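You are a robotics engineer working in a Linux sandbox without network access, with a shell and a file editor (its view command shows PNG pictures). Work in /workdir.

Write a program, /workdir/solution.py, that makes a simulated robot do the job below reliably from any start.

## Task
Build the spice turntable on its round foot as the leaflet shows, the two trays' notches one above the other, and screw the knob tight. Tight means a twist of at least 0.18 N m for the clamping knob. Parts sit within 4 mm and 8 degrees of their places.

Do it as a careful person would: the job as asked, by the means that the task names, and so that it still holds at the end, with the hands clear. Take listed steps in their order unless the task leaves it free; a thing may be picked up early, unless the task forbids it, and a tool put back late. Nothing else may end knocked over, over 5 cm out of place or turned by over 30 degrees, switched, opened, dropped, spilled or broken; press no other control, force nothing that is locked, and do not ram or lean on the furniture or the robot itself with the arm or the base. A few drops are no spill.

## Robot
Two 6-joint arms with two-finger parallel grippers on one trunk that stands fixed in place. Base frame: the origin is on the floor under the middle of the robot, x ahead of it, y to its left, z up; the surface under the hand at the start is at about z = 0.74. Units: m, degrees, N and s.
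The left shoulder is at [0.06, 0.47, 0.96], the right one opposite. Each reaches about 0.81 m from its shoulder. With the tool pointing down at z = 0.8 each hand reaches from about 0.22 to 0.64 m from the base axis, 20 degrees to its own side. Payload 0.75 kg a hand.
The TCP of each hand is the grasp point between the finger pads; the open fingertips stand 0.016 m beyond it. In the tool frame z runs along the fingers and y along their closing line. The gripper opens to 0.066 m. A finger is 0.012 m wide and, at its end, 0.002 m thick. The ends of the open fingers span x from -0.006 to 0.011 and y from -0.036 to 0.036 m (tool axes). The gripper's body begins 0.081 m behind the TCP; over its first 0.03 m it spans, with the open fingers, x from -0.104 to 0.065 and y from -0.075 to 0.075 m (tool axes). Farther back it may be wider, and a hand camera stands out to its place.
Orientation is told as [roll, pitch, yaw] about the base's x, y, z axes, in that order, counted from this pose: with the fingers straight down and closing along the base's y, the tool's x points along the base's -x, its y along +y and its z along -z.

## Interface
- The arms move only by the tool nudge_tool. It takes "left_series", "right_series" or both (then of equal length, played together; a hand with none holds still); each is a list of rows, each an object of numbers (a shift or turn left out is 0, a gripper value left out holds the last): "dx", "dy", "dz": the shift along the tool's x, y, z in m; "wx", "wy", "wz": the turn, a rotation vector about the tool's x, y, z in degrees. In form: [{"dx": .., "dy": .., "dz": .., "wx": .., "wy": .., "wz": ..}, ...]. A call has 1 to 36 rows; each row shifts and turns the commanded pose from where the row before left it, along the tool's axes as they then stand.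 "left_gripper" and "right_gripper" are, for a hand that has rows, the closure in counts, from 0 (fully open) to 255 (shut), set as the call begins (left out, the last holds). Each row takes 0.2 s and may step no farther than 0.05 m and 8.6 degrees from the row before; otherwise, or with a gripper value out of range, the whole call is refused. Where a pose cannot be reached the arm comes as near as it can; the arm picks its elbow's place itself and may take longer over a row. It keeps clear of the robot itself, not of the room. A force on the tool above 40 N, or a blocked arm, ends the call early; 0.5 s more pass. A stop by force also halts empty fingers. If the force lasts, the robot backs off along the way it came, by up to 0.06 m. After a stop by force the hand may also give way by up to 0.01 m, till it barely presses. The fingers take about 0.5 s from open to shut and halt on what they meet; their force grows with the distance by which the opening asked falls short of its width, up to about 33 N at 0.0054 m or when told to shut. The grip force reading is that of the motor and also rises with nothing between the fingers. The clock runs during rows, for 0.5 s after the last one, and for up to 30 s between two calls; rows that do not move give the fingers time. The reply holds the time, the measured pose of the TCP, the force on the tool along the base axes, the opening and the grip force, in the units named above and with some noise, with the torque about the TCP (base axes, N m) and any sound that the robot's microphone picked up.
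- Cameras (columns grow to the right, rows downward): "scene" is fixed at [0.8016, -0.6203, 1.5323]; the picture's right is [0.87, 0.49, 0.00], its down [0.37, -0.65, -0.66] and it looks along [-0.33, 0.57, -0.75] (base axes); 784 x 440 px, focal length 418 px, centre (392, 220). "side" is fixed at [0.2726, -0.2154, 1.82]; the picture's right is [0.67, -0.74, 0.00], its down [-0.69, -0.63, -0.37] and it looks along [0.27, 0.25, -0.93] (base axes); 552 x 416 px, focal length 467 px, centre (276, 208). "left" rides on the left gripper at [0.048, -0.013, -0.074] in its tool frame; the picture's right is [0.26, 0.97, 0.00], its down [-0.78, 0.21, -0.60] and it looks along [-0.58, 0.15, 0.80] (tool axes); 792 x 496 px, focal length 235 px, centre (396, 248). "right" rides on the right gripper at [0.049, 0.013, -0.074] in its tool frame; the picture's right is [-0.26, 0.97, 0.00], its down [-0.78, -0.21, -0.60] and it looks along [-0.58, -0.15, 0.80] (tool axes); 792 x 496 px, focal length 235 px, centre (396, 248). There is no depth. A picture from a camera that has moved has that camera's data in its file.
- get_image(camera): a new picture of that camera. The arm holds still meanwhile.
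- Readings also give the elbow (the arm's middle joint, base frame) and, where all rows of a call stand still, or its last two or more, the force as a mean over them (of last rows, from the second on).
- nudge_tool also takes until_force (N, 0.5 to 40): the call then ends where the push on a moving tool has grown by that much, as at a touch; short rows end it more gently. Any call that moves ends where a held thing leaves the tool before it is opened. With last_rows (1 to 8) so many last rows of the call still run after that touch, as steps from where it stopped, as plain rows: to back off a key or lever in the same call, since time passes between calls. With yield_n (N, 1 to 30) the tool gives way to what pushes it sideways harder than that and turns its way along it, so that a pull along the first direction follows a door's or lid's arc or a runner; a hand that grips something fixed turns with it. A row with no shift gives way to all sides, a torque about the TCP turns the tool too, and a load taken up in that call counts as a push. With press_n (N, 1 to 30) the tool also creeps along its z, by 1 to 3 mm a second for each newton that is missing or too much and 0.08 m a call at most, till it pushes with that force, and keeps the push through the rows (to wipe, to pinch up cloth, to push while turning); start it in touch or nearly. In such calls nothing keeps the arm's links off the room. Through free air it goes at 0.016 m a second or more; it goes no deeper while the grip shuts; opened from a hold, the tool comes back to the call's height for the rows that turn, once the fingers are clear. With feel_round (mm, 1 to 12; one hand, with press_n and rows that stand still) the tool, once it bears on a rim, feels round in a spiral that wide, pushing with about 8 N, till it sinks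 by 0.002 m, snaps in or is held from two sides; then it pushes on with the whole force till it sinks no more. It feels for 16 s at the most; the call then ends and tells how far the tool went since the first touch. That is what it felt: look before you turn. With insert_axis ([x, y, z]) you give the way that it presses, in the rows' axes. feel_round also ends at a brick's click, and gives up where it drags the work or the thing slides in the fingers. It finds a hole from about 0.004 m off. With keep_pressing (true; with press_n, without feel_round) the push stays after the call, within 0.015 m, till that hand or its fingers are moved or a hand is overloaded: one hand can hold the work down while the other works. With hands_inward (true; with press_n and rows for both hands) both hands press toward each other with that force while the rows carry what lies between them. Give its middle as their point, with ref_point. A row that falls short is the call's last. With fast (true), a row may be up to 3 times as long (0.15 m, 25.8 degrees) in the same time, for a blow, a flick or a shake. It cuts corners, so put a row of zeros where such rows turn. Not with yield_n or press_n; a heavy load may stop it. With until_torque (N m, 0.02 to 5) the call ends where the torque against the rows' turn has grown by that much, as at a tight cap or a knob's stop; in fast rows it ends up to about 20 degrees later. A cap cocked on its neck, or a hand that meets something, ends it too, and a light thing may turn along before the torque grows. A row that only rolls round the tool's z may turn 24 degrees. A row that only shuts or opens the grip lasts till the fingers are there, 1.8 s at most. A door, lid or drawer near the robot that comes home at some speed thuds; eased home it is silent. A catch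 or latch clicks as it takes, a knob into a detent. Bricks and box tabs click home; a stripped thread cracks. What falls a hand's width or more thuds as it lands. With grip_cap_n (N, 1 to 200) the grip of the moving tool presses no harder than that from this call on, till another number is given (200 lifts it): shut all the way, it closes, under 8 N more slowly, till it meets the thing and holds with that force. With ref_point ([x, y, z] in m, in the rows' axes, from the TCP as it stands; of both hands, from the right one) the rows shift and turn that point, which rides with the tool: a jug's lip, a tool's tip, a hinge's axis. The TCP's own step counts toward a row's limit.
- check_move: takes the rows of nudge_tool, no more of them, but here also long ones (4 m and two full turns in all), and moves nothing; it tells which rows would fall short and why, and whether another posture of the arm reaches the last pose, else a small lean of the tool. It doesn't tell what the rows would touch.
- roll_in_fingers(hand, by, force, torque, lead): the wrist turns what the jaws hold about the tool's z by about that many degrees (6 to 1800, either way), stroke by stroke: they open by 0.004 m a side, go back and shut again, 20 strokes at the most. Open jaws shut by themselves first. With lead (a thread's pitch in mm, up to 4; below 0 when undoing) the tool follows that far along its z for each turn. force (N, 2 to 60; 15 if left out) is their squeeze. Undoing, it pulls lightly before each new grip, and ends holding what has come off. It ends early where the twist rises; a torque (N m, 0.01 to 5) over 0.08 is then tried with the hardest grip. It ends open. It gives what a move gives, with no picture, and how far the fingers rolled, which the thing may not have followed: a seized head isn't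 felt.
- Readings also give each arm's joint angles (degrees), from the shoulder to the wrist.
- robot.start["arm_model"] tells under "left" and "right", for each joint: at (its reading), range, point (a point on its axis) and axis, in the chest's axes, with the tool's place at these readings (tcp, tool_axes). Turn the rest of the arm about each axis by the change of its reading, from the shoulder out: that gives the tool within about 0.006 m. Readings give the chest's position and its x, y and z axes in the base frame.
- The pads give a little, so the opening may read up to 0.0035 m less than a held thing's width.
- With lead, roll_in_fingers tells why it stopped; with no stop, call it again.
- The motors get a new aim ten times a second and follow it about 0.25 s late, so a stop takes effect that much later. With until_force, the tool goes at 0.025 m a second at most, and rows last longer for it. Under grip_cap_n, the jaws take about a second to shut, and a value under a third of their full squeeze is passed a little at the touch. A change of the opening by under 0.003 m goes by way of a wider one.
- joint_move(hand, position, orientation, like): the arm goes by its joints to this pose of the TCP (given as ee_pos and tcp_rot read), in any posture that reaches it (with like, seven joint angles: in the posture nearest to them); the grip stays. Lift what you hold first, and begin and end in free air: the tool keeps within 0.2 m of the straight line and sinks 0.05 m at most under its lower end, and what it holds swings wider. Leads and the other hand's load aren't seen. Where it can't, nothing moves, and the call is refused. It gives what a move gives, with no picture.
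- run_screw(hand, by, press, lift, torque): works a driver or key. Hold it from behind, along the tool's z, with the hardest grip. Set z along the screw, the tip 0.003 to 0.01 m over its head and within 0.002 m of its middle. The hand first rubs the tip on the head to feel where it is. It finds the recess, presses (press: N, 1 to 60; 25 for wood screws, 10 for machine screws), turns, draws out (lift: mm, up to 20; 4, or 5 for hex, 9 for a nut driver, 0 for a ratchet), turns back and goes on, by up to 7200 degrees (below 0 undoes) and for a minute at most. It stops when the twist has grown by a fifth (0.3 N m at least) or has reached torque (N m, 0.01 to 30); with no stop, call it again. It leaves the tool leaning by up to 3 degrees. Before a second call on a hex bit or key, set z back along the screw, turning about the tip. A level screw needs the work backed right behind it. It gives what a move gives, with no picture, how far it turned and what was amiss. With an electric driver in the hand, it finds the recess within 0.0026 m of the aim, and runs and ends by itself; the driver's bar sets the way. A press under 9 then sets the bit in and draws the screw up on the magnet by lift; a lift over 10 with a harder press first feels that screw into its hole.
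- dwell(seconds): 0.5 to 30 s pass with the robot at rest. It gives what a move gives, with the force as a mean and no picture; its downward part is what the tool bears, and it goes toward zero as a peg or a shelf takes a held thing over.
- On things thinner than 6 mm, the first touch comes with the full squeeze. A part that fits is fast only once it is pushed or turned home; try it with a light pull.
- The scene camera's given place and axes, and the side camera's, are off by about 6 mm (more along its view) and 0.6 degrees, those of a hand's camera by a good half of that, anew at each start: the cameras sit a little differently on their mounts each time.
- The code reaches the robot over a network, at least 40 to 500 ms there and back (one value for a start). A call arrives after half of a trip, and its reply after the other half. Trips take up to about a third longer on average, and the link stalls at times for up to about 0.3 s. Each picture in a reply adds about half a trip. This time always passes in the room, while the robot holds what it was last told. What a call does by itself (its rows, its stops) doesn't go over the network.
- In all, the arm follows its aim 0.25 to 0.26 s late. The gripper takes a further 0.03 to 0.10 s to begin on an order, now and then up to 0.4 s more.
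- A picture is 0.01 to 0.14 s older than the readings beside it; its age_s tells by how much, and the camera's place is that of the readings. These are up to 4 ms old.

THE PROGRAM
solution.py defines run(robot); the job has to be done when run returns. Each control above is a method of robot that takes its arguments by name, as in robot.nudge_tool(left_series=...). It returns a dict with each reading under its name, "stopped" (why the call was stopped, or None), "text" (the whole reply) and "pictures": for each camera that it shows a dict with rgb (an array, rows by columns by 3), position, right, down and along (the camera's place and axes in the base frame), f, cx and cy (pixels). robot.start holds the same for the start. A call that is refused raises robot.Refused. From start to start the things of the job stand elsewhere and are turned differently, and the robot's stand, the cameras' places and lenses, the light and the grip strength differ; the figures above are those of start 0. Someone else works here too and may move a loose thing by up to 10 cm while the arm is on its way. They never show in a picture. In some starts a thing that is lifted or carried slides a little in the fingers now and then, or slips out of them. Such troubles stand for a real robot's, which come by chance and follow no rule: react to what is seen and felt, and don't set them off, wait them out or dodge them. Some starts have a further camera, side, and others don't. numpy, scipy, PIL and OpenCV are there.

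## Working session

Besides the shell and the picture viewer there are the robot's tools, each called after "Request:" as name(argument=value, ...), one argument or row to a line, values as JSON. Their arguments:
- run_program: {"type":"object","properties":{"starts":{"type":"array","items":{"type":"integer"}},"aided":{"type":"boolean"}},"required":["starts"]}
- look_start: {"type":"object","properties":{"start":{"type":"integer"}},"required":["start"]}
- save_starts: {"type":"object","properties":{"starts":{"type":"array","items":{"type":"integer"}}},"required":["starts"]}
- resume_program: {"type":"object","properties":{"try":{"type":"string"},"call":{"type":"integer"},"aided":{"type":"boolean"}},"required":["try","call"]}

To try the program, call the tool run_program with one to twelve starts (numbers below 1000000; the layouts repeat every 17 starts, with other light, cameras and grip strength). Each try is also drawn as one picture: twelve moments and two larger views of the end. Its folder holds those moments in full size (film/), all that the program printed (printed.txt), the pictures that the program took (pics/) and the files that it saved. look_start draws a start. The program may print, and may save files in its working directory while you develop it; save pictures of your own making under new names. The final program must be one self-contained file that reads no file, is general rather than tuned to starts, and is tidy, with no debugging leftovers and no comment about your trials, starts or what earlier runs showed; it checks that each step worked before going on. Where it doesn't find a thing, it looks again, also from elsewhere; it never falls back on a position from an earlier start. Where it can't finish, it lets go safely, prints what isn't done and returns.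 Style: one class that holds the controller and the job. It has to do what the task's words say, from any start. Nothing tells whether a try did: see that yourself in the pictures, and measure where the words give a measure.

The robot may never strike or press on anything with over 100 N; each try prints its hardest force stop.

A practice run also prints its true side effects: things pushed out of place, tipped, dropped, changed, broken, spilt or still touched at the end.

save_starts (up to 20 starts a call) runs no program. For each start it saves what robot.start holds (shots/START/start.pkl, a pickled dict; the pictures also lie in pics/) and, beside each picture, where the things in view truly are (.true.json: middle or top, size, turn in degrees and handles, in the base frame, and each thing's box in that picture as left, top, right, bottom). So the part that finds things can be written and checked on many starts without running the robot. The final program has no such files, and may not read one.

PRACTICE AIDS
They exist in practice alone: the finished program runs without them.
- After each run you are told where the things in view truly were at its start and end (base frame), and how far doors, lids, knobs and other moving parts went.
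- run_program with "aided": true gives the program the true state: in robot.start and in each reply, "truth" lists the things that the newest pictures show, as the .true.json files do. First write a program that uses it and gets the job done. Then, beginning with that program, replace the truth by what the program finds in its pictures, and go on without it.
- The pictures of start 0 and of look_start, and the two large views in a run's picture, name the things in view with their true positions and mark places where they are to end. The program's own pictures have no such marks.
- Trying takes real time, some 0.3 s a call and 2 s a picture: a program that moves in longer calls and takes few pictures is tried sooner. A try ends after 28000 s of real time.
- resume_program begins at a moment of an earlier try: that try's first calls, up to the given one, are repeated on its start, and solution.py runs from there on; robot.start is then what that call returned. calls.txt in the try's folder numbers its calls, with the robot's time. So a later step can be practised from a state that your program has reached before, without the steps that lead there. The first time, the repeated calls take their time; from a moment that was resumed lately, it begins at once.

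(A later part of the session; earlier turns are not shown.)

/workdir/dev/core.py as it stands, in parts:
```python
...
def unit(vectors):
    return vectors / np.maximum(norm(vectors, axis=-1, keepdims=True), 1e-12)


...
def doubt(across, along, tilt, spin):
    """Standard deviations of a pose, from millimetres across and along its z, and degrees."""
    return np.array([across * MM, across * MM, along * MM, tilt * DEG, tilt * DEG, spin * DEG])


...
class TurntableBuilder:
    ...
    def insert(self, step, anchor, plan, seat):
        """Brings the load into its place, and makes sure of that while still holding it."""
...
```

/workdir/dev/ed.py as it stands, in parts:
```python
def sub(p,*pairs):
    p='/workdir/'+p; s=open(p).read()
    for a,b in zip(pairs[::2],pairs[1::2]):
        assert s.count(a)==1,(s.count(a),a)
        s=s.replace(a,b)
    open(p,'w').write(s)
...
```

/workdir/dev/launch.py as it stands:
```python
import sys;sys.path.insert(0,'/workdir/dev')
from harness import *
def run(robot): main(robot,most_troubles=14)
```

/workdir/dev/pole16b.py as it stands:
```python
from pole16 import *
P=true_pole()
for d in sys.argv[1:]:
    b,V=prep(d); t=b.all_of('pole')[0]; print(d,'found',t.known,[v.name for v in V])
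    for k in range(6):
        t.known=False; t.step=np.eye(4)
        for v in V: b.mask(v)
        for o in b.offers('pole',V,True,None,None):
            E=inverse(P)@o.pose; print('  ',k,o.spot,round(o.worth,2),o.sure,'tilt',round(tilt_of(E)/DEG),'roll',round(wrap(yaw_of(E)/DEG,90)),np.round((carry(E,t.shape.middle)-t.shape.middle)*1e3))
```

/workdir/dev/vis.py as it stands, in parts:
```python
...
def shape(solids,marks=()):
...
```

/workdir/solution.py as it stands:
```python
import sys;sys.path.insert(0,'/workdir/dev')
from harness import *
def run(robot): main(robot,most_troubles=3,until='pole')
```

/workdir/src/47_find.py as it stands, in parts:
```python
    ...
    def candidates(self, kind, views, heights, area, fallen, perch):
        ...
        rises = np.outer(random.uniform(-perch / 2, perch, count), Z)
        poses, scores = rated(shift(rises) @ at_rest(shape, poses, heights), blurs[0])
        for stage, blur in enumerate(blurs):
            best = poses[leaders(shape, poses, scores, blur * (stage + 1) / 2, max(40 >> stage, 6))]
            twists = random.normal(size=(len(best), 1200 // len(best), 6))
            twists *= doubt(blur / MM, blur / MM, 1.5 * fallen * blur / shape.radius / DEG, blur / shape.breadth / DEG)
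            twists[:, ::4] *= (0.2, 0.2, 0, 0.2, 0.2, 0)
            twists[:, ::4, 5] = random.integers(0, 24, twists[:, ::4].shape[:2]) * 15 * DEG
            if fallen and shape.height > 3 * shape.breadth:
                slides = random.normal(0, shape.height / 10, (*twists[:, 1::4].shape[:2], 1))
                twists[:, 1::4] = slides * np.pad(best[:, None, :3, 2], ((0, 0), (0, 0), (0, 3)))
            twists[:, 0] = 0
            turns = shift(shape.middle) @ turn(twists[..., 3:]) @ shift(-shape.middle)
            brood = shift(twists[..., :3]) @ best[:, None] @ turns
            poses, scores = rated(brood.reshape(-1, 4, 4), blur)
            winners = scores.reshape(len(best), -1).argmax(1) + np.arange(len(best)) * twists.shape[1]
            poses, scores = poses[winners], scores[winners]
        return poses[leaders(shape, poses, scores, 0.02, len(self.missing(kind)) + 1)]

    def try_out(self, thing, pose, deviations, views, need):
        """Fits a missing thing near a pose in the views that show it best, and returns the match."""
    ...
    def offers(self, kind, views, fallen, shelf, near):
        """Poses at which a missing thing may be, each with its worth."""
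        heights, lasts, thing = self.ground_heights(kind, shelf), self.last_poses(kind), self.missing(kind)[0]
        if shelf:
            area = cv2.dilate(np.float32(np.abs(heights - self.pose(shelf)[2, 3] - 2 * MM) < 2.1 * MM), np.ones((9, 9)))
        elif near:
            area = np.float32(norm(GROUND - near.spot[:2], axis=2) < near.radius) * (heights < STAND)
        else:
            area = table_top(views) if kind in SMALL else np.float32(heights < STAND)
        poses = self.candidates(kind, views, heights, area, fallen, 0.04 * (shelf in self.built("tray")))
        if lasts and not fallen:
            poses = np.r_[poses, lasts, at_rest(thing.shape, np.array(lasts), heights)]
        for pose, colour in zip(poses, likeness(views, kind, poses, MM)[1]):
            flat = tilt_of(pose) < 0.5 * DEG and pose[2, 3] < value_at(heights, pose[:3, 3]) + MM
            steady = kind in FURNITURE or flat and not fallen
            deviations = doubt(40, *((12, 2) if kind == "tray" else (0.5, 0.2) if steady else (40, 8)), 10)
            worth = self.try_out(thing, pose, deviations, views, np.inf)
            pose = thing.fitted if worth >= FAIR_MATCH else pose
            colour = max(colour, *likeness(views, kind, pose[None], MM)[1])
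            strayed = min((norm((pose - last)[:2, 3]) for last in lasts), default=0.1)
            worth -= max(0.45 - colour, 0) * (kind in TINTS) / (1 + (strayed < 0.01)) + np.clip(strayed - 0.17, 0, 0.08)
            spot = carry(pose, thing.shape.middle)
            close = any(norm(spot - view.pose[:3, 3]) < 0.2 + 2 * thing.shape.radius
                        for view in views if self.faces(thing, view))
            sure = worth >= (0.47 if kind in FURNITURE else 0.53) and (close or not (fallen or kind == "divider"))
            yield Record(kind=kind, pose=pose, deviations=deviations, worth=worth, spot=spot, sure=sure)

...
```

View /workdir/v/m.jpg

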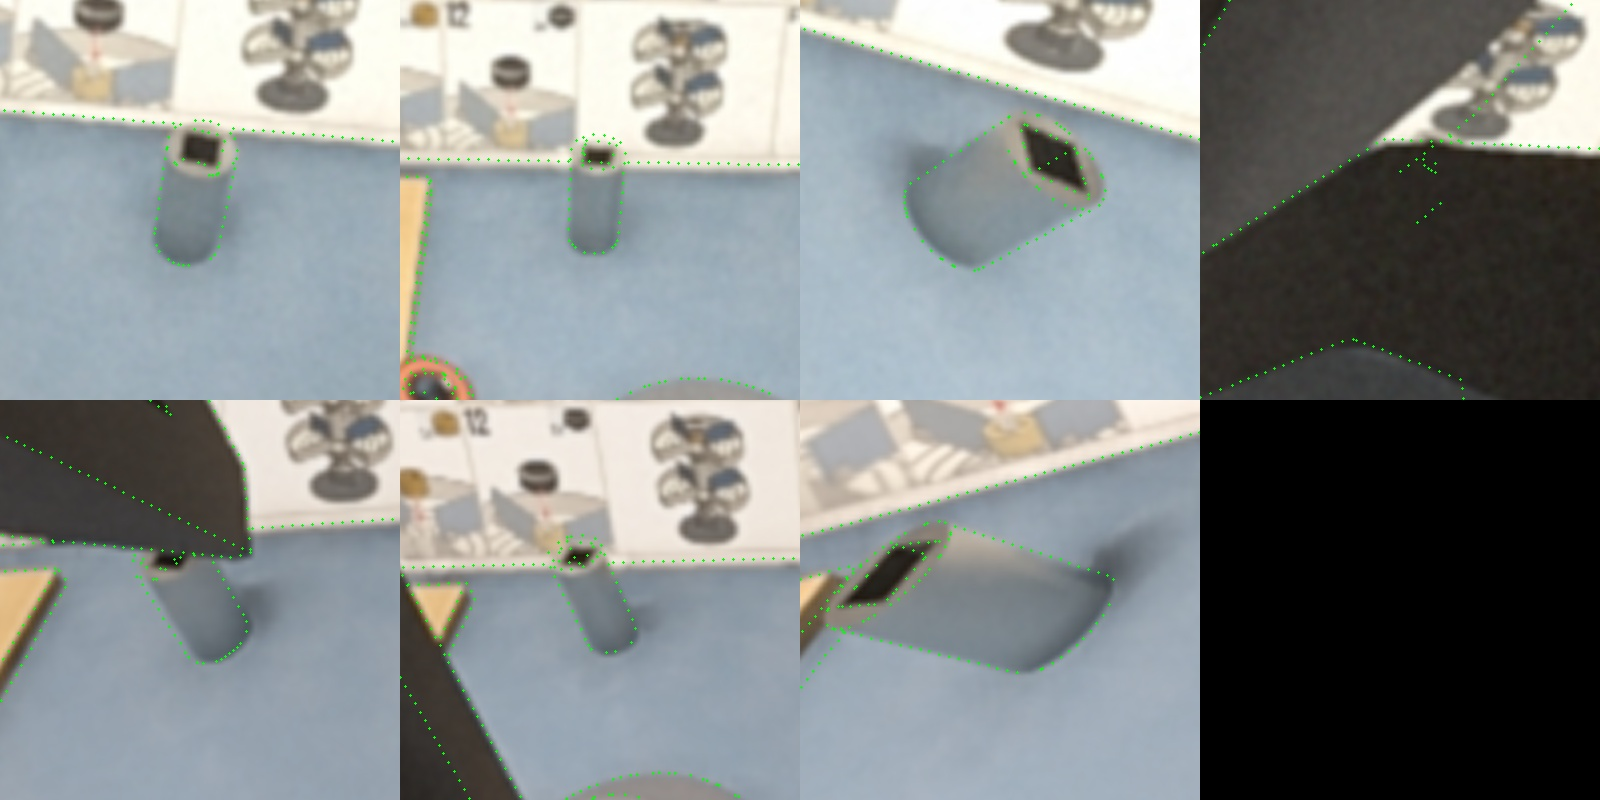

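```bash
cd /workdir; export OMP_NUM_THREADS=1; python3 - <<'E'
import sys; sys.path.insert(0,'dev')
from ed import sub
sub('src/47_find.py', '''            if fallen and shape.height > 3 * shape.breadth:
                slides = random.normal(0, shape.height / 10, (*twists[:, 1::4].shape[:2], 1))
                twists[:, 1::4] = slides * np.pad(best[:, None, :3, 2], ((0, 0), (0, 0), (0, 3)))
''', '''            if fallen and kind == "pole":
                # A lying pole also matches fairly when slid along itself or turned end for end.
                slides = random.normal(0, 0.02, (*twists[:, 1::4].shape[:2], 1))
                twists[:, 1::4] = slides * np.pad(best[:, None, :3, 2], ((0, 0), (0, 0), (0, 3)))
                twists[:, 1::8, 3:] = np.pi * unit(best[:, None, 2, :3])
''','''            deviations = doubt(40, *((12, 2) if kind == "tray" else (0.5, 0.2) if steady else (40, 8)), 10)
            worth = self.try_out(thing, pose, deviations, views, np.inf)
''','''            for height, tilt in [(12, 2)] if kind == "tray" else [(0.5, 0.2), (2, 0.5)] if steady else [(40, 8)]:
                deviations = doubt(40, height, tilt, 10)
                worth = self.try_out(thing, pose, deviations, views, np.inf)
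                if worth:
                    break
''')
E
./build.sh; cd dev; (python3 pole16b.py 045_start135 045_start118; python3 tube118.py 045_start118 tube 26 | head -1) > /tmp/a.txt 2>&1 & cd /workdir/dev; python3 pole16b.py 045_start33 045_start67 > /tmp/b.txt 2>&1; wait; cat /tmp/a.txt /tmp/b.txt
```

```text
045_start135 found True ['scene', 'side', 'left', 'left', 'left', 'right', 'right', 'right', 'right', 'scene', 'side']
   0 [ 0.51 -0.53  0.75] 0.65 True tilt 2 roll 10 [-4. -7.  7.]
   1 [ 0.51 -0.53  0.75] 0.62 True tilt 2 roll 8 [-3. -6.  6.]
   2 [ 0.51 -0.53  0.75] 0.73 True tilt 1 roll 1 [-2. -5.  5.]
   3 [ 0.51 -0.53  0.75] 0.74 True tilt 1 roll 1 [-2. -5.  5.]
   4 [ 0.51 -0.53  0.75] 0.72 True tilt 1 roll 1 [-2. -5.  5.]
   5 [ 0.51 -0.53  0.75] 0.63 True tilt 2 roll 10 [-3. -7.  6.]
045_start118 found True ['scene', 'side', 'left', 'left', 'left', 'left', 'right', 'right', 'right', 'scene', 'side']
   0 [ 0.51 -0.52  0.75] 0.75 True tilt 2 roll 0 [-2. -7. -3.]
   1 [ 0.51 -0.52  0.75] 0.75 True tilt 2 roll 0 [-1. -6. -4.]
   2 [ 0.51 -0.52  0.75] 0.75 True tilt 2 roll 0 [-1. -6. -4.]
   3 [ 0.51 -0.52  0.75] 0.75 True tilt 2 roll 0 [-1. -6. -4.]
   4 [ 0.51 -0.52  0.75] 0.75 True tilt 2 roll 0 [-1. -6. -4.]
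   5 [ 0.51 -0.52  0.75] 0.76 True tilt 2 roll 0 [-1. -6. -4.]
045_start118 found True ['scene', 'side', 'left', 'left', 'left', 'left', 'right', 'right', 'right', 'scene', 'side']
045_start33 found False ['scene', 'side', 'left', 'left', 'left', 'right', 'right', 'scene', 'side']
   0 [ 0.5  -0.52  0.75] 0.61 False tilt 2 roll 1 [-1.  4.  2.]
   1 [ 0.5  -0.52  0.75] 0.66 False tilt 2 roll 1 [-1.  5.  0.]
   2 [ 0.5  -0.52  0.75] 0.57 False tilt 2 roll 1 [-2.  4.  4.]
   3 [ 0.5  -0.52  0.75] 0.66 False tilt 2 roll 1 [-1.  5.  0.]
   4 [ 0.5  -0.52  0.75] 0.59 False tilt 2 roll 1 [-1.  4.  2.]
   5 [ 0.5  -0.52  0.75] 0.58 False tilt 1 roll 1 [-2.  4.  4.]
   5 [ 0.51 -0.48  0.76] 0.26 False tilt 176 roll 18 [  5.   6. -38.]
045_start67 found True ['scene', 'side', 'left', 'left', 'left', 'left', 'right', 'right', 'right', 'scene', 'side']
   0 [ 0.51 -0.52  0.75] 0.65 True tilt 1 roll 0 [-0. -0. -3.]
   1 [ 0.51 -0.52  0.75] 0.74 True tilt 1 roll 0 [-0. -0. -3.]
   2 [ 0.51 -0.52  0.75] 0.73 True tilt 1 roll 0 [-0. -0. -3.]
   3 [ 0.51 -0.52  0.75] 0.73 True tilt 1 roll 0 [-0. -0. -3.]
   4 [ 0.51 -0.52  0.75] 0.73 True tilt 1 roll 0 [-0. -0. -3.]
   4 [ 0.51 -0.52  0.75] 0.7 True tilt 2 roll 1 [-1. -1. -2.]
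   5 [ 0.51 -0.52  0.75] 0.74 True tilt 1 roll 0 [-0. -0. -3.]
```

```bash
cd /workdir; cp dev/launch.py solution.py; df -h /workdir | tail -1; du -sh runs
```

```text
/dev/vda        252G   14G   69G  17% /
12G	runs
```

Request:
run_program(
  starts=[118,135,152,119,122,123,124,125,126,127,128,129],
  aided=true,
)

```text
start 118: the program ran to its end; ended at 1230 s after 657 calls; force stops 0; side effects: none; picture: runs/046_start118/film.png
truly, at the start (base frame, m): turntable foot middle [0.489, 0.044, 0.763], turned -102.0 degrees; ball bearing middle [0.539, 0.181, 0.755], turned 132.0 degrees; turntable pole middle [0.508, -0.52, 0.751], turned -16.0 degrees; tray support middle [0.322, 0.327, 0.753], turned -114.0 degrees; tray divider middle [0.43, 0.405, 0.771], turned 0.0 degrees; tray divider middle [0.43, 0.46, 0.771], turned 0.0 degrees; turntable tray middle [0.595, 0.38, 0.765], turned -90.0 degrees; spacer tube middle [0.672, 0.096, 0.77], turned 81.0 degrees; tray support middle [0.412, -0.089, 0.765], turned 96.0 degrees; tray divider middle [0.43, -0.285, 0.771], turned 0.0 degrees; tray divider middle [0.43, -0.34, 0.771], turned 0.0 degrees; turntable tray middle [0.673, -0.276, 0.765], turned -180.0 degrees; top collar middle [0.346, -0.206, 0.748], turned -171.0 degrees; clamping knob middle [0.354, 0.147, 0.752], turned -12.0 degrees; parts board middle [0.545, 0.345, 0.754], turned -90.0 degrees; parts board middle [0.545, -0.225, 0.764], turned -90.0 degrees
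truly, at the end (base frame, m): turntable foot middle [0.305, 0.025, 0.763], turned -102.0 degrees; ball bearing middle [0.305, 0.026, 0.788], turned 77.0 degrees; turntable pole middle [0.305, 0.026, 0.877], turned -15.0 degrees; tray support middle [0.305, 0.026, 0.815], turned 168.0 degrees; tray divider middle [0.317, 0.085, 0.961], turned -102.0 degrees; tray divider middle [0.362, 0.014, 0.961], turned -11.0 degrees; turntable tray middle [0.305, 0.026, 0.841], turned -102.0 degrees; spacer tube middle [0.305, 0.026, 0.882], turned 167.0 degrees; tray support middle [0.305, 0.026, 0.925], turned 166.0 degrees; tray divider middle [0.363, 0.013, 0.851], turned 168.0 degrees; tray divider middle [0.318, 0.086, 0.851], turned -102.0 degrees; turntable tray middle [0.305, 0.026, 0.951], turned -101.0 degrees; top collar middle [0.305, 0.026, 0.97], turned -103.0 degrees; clamping knob middle [0.305, 0.026, 0.99], turned 176.0 degrees; parts board middle [0.545, 0.346, 0.754], turned -90.0 degrees; parts board middle [0.545, -0.225, 0.764], turned -90.0 degrees

start 135: the program ran to its end; ended at 1206 s after 721 calls; force stops 0; side effects: none; picture: runs/046_start135/film.png
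truly, at the start (base frame, m): turntable foot middle [0.489, 0.044, 0.763], turned -102.0 degrees; ball bearing middle [0.539, 0.181, 0.755], turned 132.0 degrees; turntable pole middle [0.508, -0.52, 0.751], turned -16.0 degrees; tray support middle [0.322, 0.327, 0.753], turned -114.0 degrees; tray divider middle [0.43, 0.405, 0.771], turned 0.0 degrees; tray divider middle [0.43, 0.46, 0.771], turned 0.0 degrees; turntable tray middle [0.595, 0.38, 0.765], turned -90.0 degrees; spacer tube middle [0.672, 0.096, 0.77], turned 81.0 degrees; tray support middle [0.412, -0.089, 0.765], turned 96.0 degrees; tray divider middle [0.43, -0.285, 0.771], turned 0.0 degrees; tray divider middle [0.43, -0.34, 0.771], turned 0.0 degrees; turntable tray middle [0.673, -0.276, 0.765], turned -180.0 degrees; top collar middle [0.346, -0.206, 0.748], turned -171.0 degrees; clamping knob middle [0.354, 0.147, 0.752], turned -12.0 degrees; parts board middle [0.545, -0.225, 0.764], turned -90.0 degrees; parts board middle [0.545, 0.345, 0.754], turned -90.0 degrees
truly, at the end (base frame, m): turntable foot middle [0.303, 0.032, 0.763], turned -100.0 degrees; ball bearing middle [0.303, 0.032, 0.788], turned -117.0 degrees; turntable pole middle [0.304, 0.032, 0.877], turned -17.0 degrees; tray support middle [0.304, 0.032, 0.815], turned 165.0 degrees; tray divider middle [0.362, 0.018, 0.96], turned -13.0 degrees; tray divider middle [0.318, 0.09, 0.96], turned -103.0 degrees; turntable tray middle [0.304, 0.032, 0.841], turned -104.0 degrees; spacer tube middle [0.304, 0.032, 0.882], turned 165.0 degrees; tray support middle [0.304, 0.032, 0.925], turned 163.0 degrees; tray divider middle [0.362, 0.017, 0.851], turned 166.0 degrees; tray divider middle [0.319, 0.091, 0.851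], turned -104.0 degrees; turntable tray middle [0.304, 0.032, 0.951], turned -103.0 degrees; top collar middle [0.305, 0.032, 0.97], turned -105.0 degrees; clamping knob middle [0.305, 0.033, 0.99], turned 65.0 degrees; parts board middle [0.543, 0.345, 0.754], turned -90.0 degrees; parts board middle [0.545, -0.225, 0.764], turned -90.0 degrees

start 152: the simulator could not run this start; take another

start 119: the simulator could not run this start; take another

start 122: the program ran to its end; ended at 1536 s after 756 calls; force stops 0; side effects: none; picture: runs/046_start122/film.png
truly, at the start (base frame, m): turntable foot middle [0.655, 0.047, 0.763], turned 34.0 degrees; ball bearing middle [0.387, -0.002, 0.748], turned -59.0 degrees; turntable pole middle [0.603, -0.089, 0.867], turned 157.0 degrees; tray support middle [0.61, 0.206, 0.765], turned 8.0 degrees; tray divider middle [0.462, 0.418, 0.771], turned -2.0 degrees; tray divider middle [0.464, 0.473, 0.771], turned -2.0 degrees; turntable tray middle [0.626, 0.387, 0.765], turned -92.0 degrees; spacer tube middle [0.454, 0.175, 0.77], turned 89.0 degrees; tray support middle [0.475, -0.41, 0.753], turned 39.0 degrees; tray divider middle [0.468, -0.286, 0.771], turned 0.0 degrees; tray divider middle [0.468, -0.341, 0.771], turned 0.0 degrees; turntable tray middle [0.668, -0.311, 0.765], turned 160.0 degrees; top collar middle [0.424, 0.076, 0.748], turned -135.0 degrees; clamping knob middle [0.377, -0.316, 0.752], turned 99.0 degrees; parts board middle [0.574, 0.354, 0.754], turned -92.0 degrees; parts board middle [0.582, -0.226, 0.764], turned -90.0 degrees
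truly, at the end (base frame, m): turntable foot middle [0.304, -0.031, 0.763], turned -10.0 degrees; turntable pole middle [0.303, -0.031, 0.877], turned 152.0 degrees; tray support middle [0.303, -0.031, 0.925], turned -26.0 degrees; tray divider middle [0.279, -0.084, 0.961], turned -115.0 degrees; tray divider middle [0.25, -0.007, 0.961], turned -25.0 degrees; turntable tray middle [0.303, -0.031, 0.841], turned 62.0 degrees; spacer tube middle [0.303, -0.032, 0.882], turned 62.0 degrees; tray divider middle [0.249, -0.002, 0.851], turned -28.0 degrees; tray divider middle [0.276, -0.082, 0.851], turned 62.0 degrees; turntable tray middle [0.303, -0.031, 0.951], turned 66.0 degrees; top collar middle [0.303, -0.031, 0.97], turned 155.0 degrees; clamping knob middle [0.303, -0.031, 0.99], turned 21.0 degrees; parts board middle [0.572, 0.358, 0.754], turned -93.0 degrees; parts board middle [0.583, -0.229, 0.764], turned -89.0 degrees

start 123: the simulator could not run this start; take another

start 124: the simulator could not run this start; take another

start 125: the program ran to its end; ended at 1290 s after 754 calls; force stops 0; side effects: none; picture: runs/046_start125/film.png
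truly, at the start (base frame, m): turntable foot middle [0.438, 0.045, 0.763], turned -21.0 degrees; ball bearing middle [0.487, 0.224, 0.76], turned -9.0 degrees; turntable pole middle [0.539, -0.139, 0.867], turned -9.0 degrees; tray support middle [0.667, 0.13, 0.753], turned 11.0 degrees; tray divider middle [0.437, 0.393, 0.771], turned 4.0 degrees; tray divider middle [0.432, 0.448, 0.771], turned 4.0 degrees; turntable tray middle [0.648, 0.447, 0.765], turned -62.0 degrees; spacer tube middle [0.662, 0.219, 0.782], turned -114.0 degrees; tray support middle [0.59, -0.035, 0.753], turned 90.0 degrees; tray divider middle [0.48, -0.285, 0.771], turned 0.0 degrees; tray divider middle [0.48, -0.34, 0.771], turned 0.0 degrees; turntable tray middle [0.721, -0.315, 0.765], turned -165.0 degrees; top collar middle [0.392, -0.311, 0.748], turned 52.0 degrees; clamping knob middle [0.61, -0.123, 0.764], turned -78.0 degrees; parts board middle [0.595, -0.225, 0.764], turned -90.0 degrees; parts board middle [0.556, 0.342, 0.754], turned -86.0 degrees
truly, at the end (base frame, m): turntable foot middle [0.318, -0.026, 0.763], turned -20.0 degrees; ball bearing middle [0.318, -0.027, 0.788], turned -83.0 degrees; turntable pole middle [0.318, -0.026, 0.877], turned 15.0 degrees; tray support middle [0.318, -0.026, 0.925], turned -72.0 degrees; tray divider middle [0.263, -0.044, 0.961], turned 18.0 degrees; tray divider middle [0.336, -0.08, 0.961], turned 108.0 degrees; turntable tray middle [0.318, -0.026, 0.841], turned 108.0 degrees; spacer tube middle [0.318, -0.026, 0.882], turned -163.0 degrees; tray support middle [0.318, -0.026, 0.815], turned 18.0 degrees; tray divider middle [0.337, -0.083, 0.851], turned 108.0 degrees; tray divider middle [0.264, -0.044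, 0.851], turned 18.0 degrees; turntable tray middle [0.318, -0.026, 0.951], turned 108.0 degrees; top collar middle [0.318, -0.026, 0.97], turned 107.0 degrees; clamping knob middle [0.318, -0.026, 0.99], turned -110.0 degrees; parts board middle [0.556, 0.342, 0.754], turned -86.0 degrees; parts board middle [0.595, -0.225, 0.764], turned -90.0 degrees

start 126: the simulator could not run this start; take another

start 127: the program ran to its end; ended at 1212 s after 700 calls; force stops 0; side effects: none; picture: runs/046_start127/film.png
truly, at the start (base frame, m): turntable foot middle [0.398, 0.026, 0.763], turned 14.0 degrees; ball bearing middle [0.431, 0.18, 0.76], turned -3.0 degrees; turntable pole middle [0.622, 0.055, 0.855], turned 35.0 degrees; tray support middle [0.375, 0.282, 0.753], turned 79.0 degrees; tray divider middle [0.48, 0.355, 0.771], turned 0.0 degrees; tray divider middle [0.48, 0.41, 0.771], turned 0.0 degrees; turntable tray middle [0.645, 0.33, 0.765], turned -90.0 degrees; spacer tube middle [0.502, 0.206, 0.782], turned -177.0 degrees; tray support middle [0.536, -0.132, 0.765], turned 117.0 degrees; tray divider middle [0.48, -0.335, 0.771], turned 0.0 degrees; tray divider middle [0.48, -0.39, 0.771], turned 0.0 degrees; turntable tray middle [0.694, -0.339, 0.765], turned -179.0 degrees; top collar middle [0.65, -0.134, 0.76], turned 25.0 degrees; clamping knob middle [0.387, -0.154, 0.752], turned 118.0 degrees; parts board middle [0.595, -0.275, 0.764], turned -90.0 degrees; parts board middle [0.595, 0.295, 0.754], turned -90.0 degrees
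truly, at the end (base frame, m): turntable foot middle [0.305, -0.031, 0.763], turned 15.0 degrees; ball bearing middle [0.304, -0.031, 0.788], turned -83.0 degrees; turntable pole middle [0.304, -0.031, 0.877], turned 103.0 degrees; tray support middle [0.304, -0.031, 0.925], turned 103.0 degrees; tray divider middle [0.248, -0.046, 0.851], turned 15.0 degrees; tray divider middle [0.32, -0.089, 0.851], turned 105.0 degrees; turntable tray middle [0.304, -0.031, 0.951], turned 107.0 degrees; spacer tube middle [0.304, -0.031, 0.882], turned -75.0 degrees; tray support middle [0.305, -0.031, 0.815], turned -76.0 degrees; tray divider middle [0.248, -0.048, 0.961], turned -163.0 degrees; tray divider middle [0.321, -0.086, 0.961], turned -73.0 degrees; turntable tray middle [0.304, -0.031, 0.841], turned 105.0 degrees; top collar middle [0.304, -0.031, 0.97], turned -167.0 degrees; clamping knob middle [0.304, -0.031, 0.99], turned 127.0 degrees; parts board middle [0.595, 0.295, 0.754], turned -90.0 degrees; parts board middle [0.595, -0.274, 0.764], turned -90.0 degrees

start 128: the simulator could not run this start; take another

start 129: the program ran to its end; ended at 1173 s after 665 calls; force stops 0; side effects: none; picture: runs/046_start129/film.png
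truly, at the start (base frame, m): turntable foot middle [0.556, 0.049, 0.763], turned 119.0 degrees; ball bearing middle [0.575, 0.259, 0.76], turned -164.0 degrees; turntable pole middle [0.406, -0.046, 0.855], turned 155.0 degrees; tray support middle [0.329, 0.313, 0.753], turned 177.0 degrees; tray divider middle [0.43, 0.405, 0.771], turned 0.0 degrees; tray divider middle [0.43, 0.46, 0.771], turned 0.0 degrees; turntable tray middle [0.629, 0.452, 0.765], turned -106.0 degrees; spacer tube middle [0.692, 0.231, 0.782], turned 95.0 degrees; tray support middle [0.328, -0.041, 0.753], turned 35.0 degrees; tray divider middle [0.43, -0.285, 0.771], turned 0.0 degrees; tray divider middle [0.43, -0.34, 0.771], turned 0.0 degrees; turntable tray middle [0.595, -0.26, 0.765], turned 180.0 degrees; top collar middle [0.422, -0.241, 0.76], turned 54.0 degrees; clamping knob middle [0.329, -0.273, 0.752], turned 35.0 degrees; parts board middle [0.545, -0.225, 0.764], turned -90.0 degrees; parts board middle [0.545, 0.345, 0.754], turned -90.0 degrees
truly, at the end (base frame, m): turntable foot middle [0.298, 0.06, 0.763], turned 110.0 degrees; ball bearing middle [0.298, 0.06, 0.788], turned 100.0 degrees; turntable pole middle [0.299, 0.06, 0.877], turned 120.0 degrees; tray support middle [0.299, 0.06, 0.815], turned -148.0 degrees; tray divider middle [0.348, 0.093, 0.961], turned 33.0 degrees; tray divider middle [0.265, 0.11, 0.961], turned 123.0 degrees; turntable tray middle [0.299, 0.06, 0.841], turned -57.0 degrees; spacer tube middle [0.299, 0.06, 0.882], turned -149.0 degrees; tray support middle [0.299, 0.06, 0.925], turned 123.0 degrees; tray divider middle [0.348, 0.092, 0.851], turned -147.0 degrees; tray divider middle [0.267, 0.11, 0.851], turned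 -57.0 degrees; turntable tray middle [0.299, 0.06, 0.951], turned -57.0 degrees; top collar middle [0.299, 0.06, 0.97], turned -150.0 degrees; clamping knob middle [0.299, 0.06, 0.99], turned -89.0 degrees; parts board middle [0.545, 0.345, 0.754], turned -90.0 degrees; parts board middle [0.545, -0.225, 0.764], turned -90.0 degrees
```

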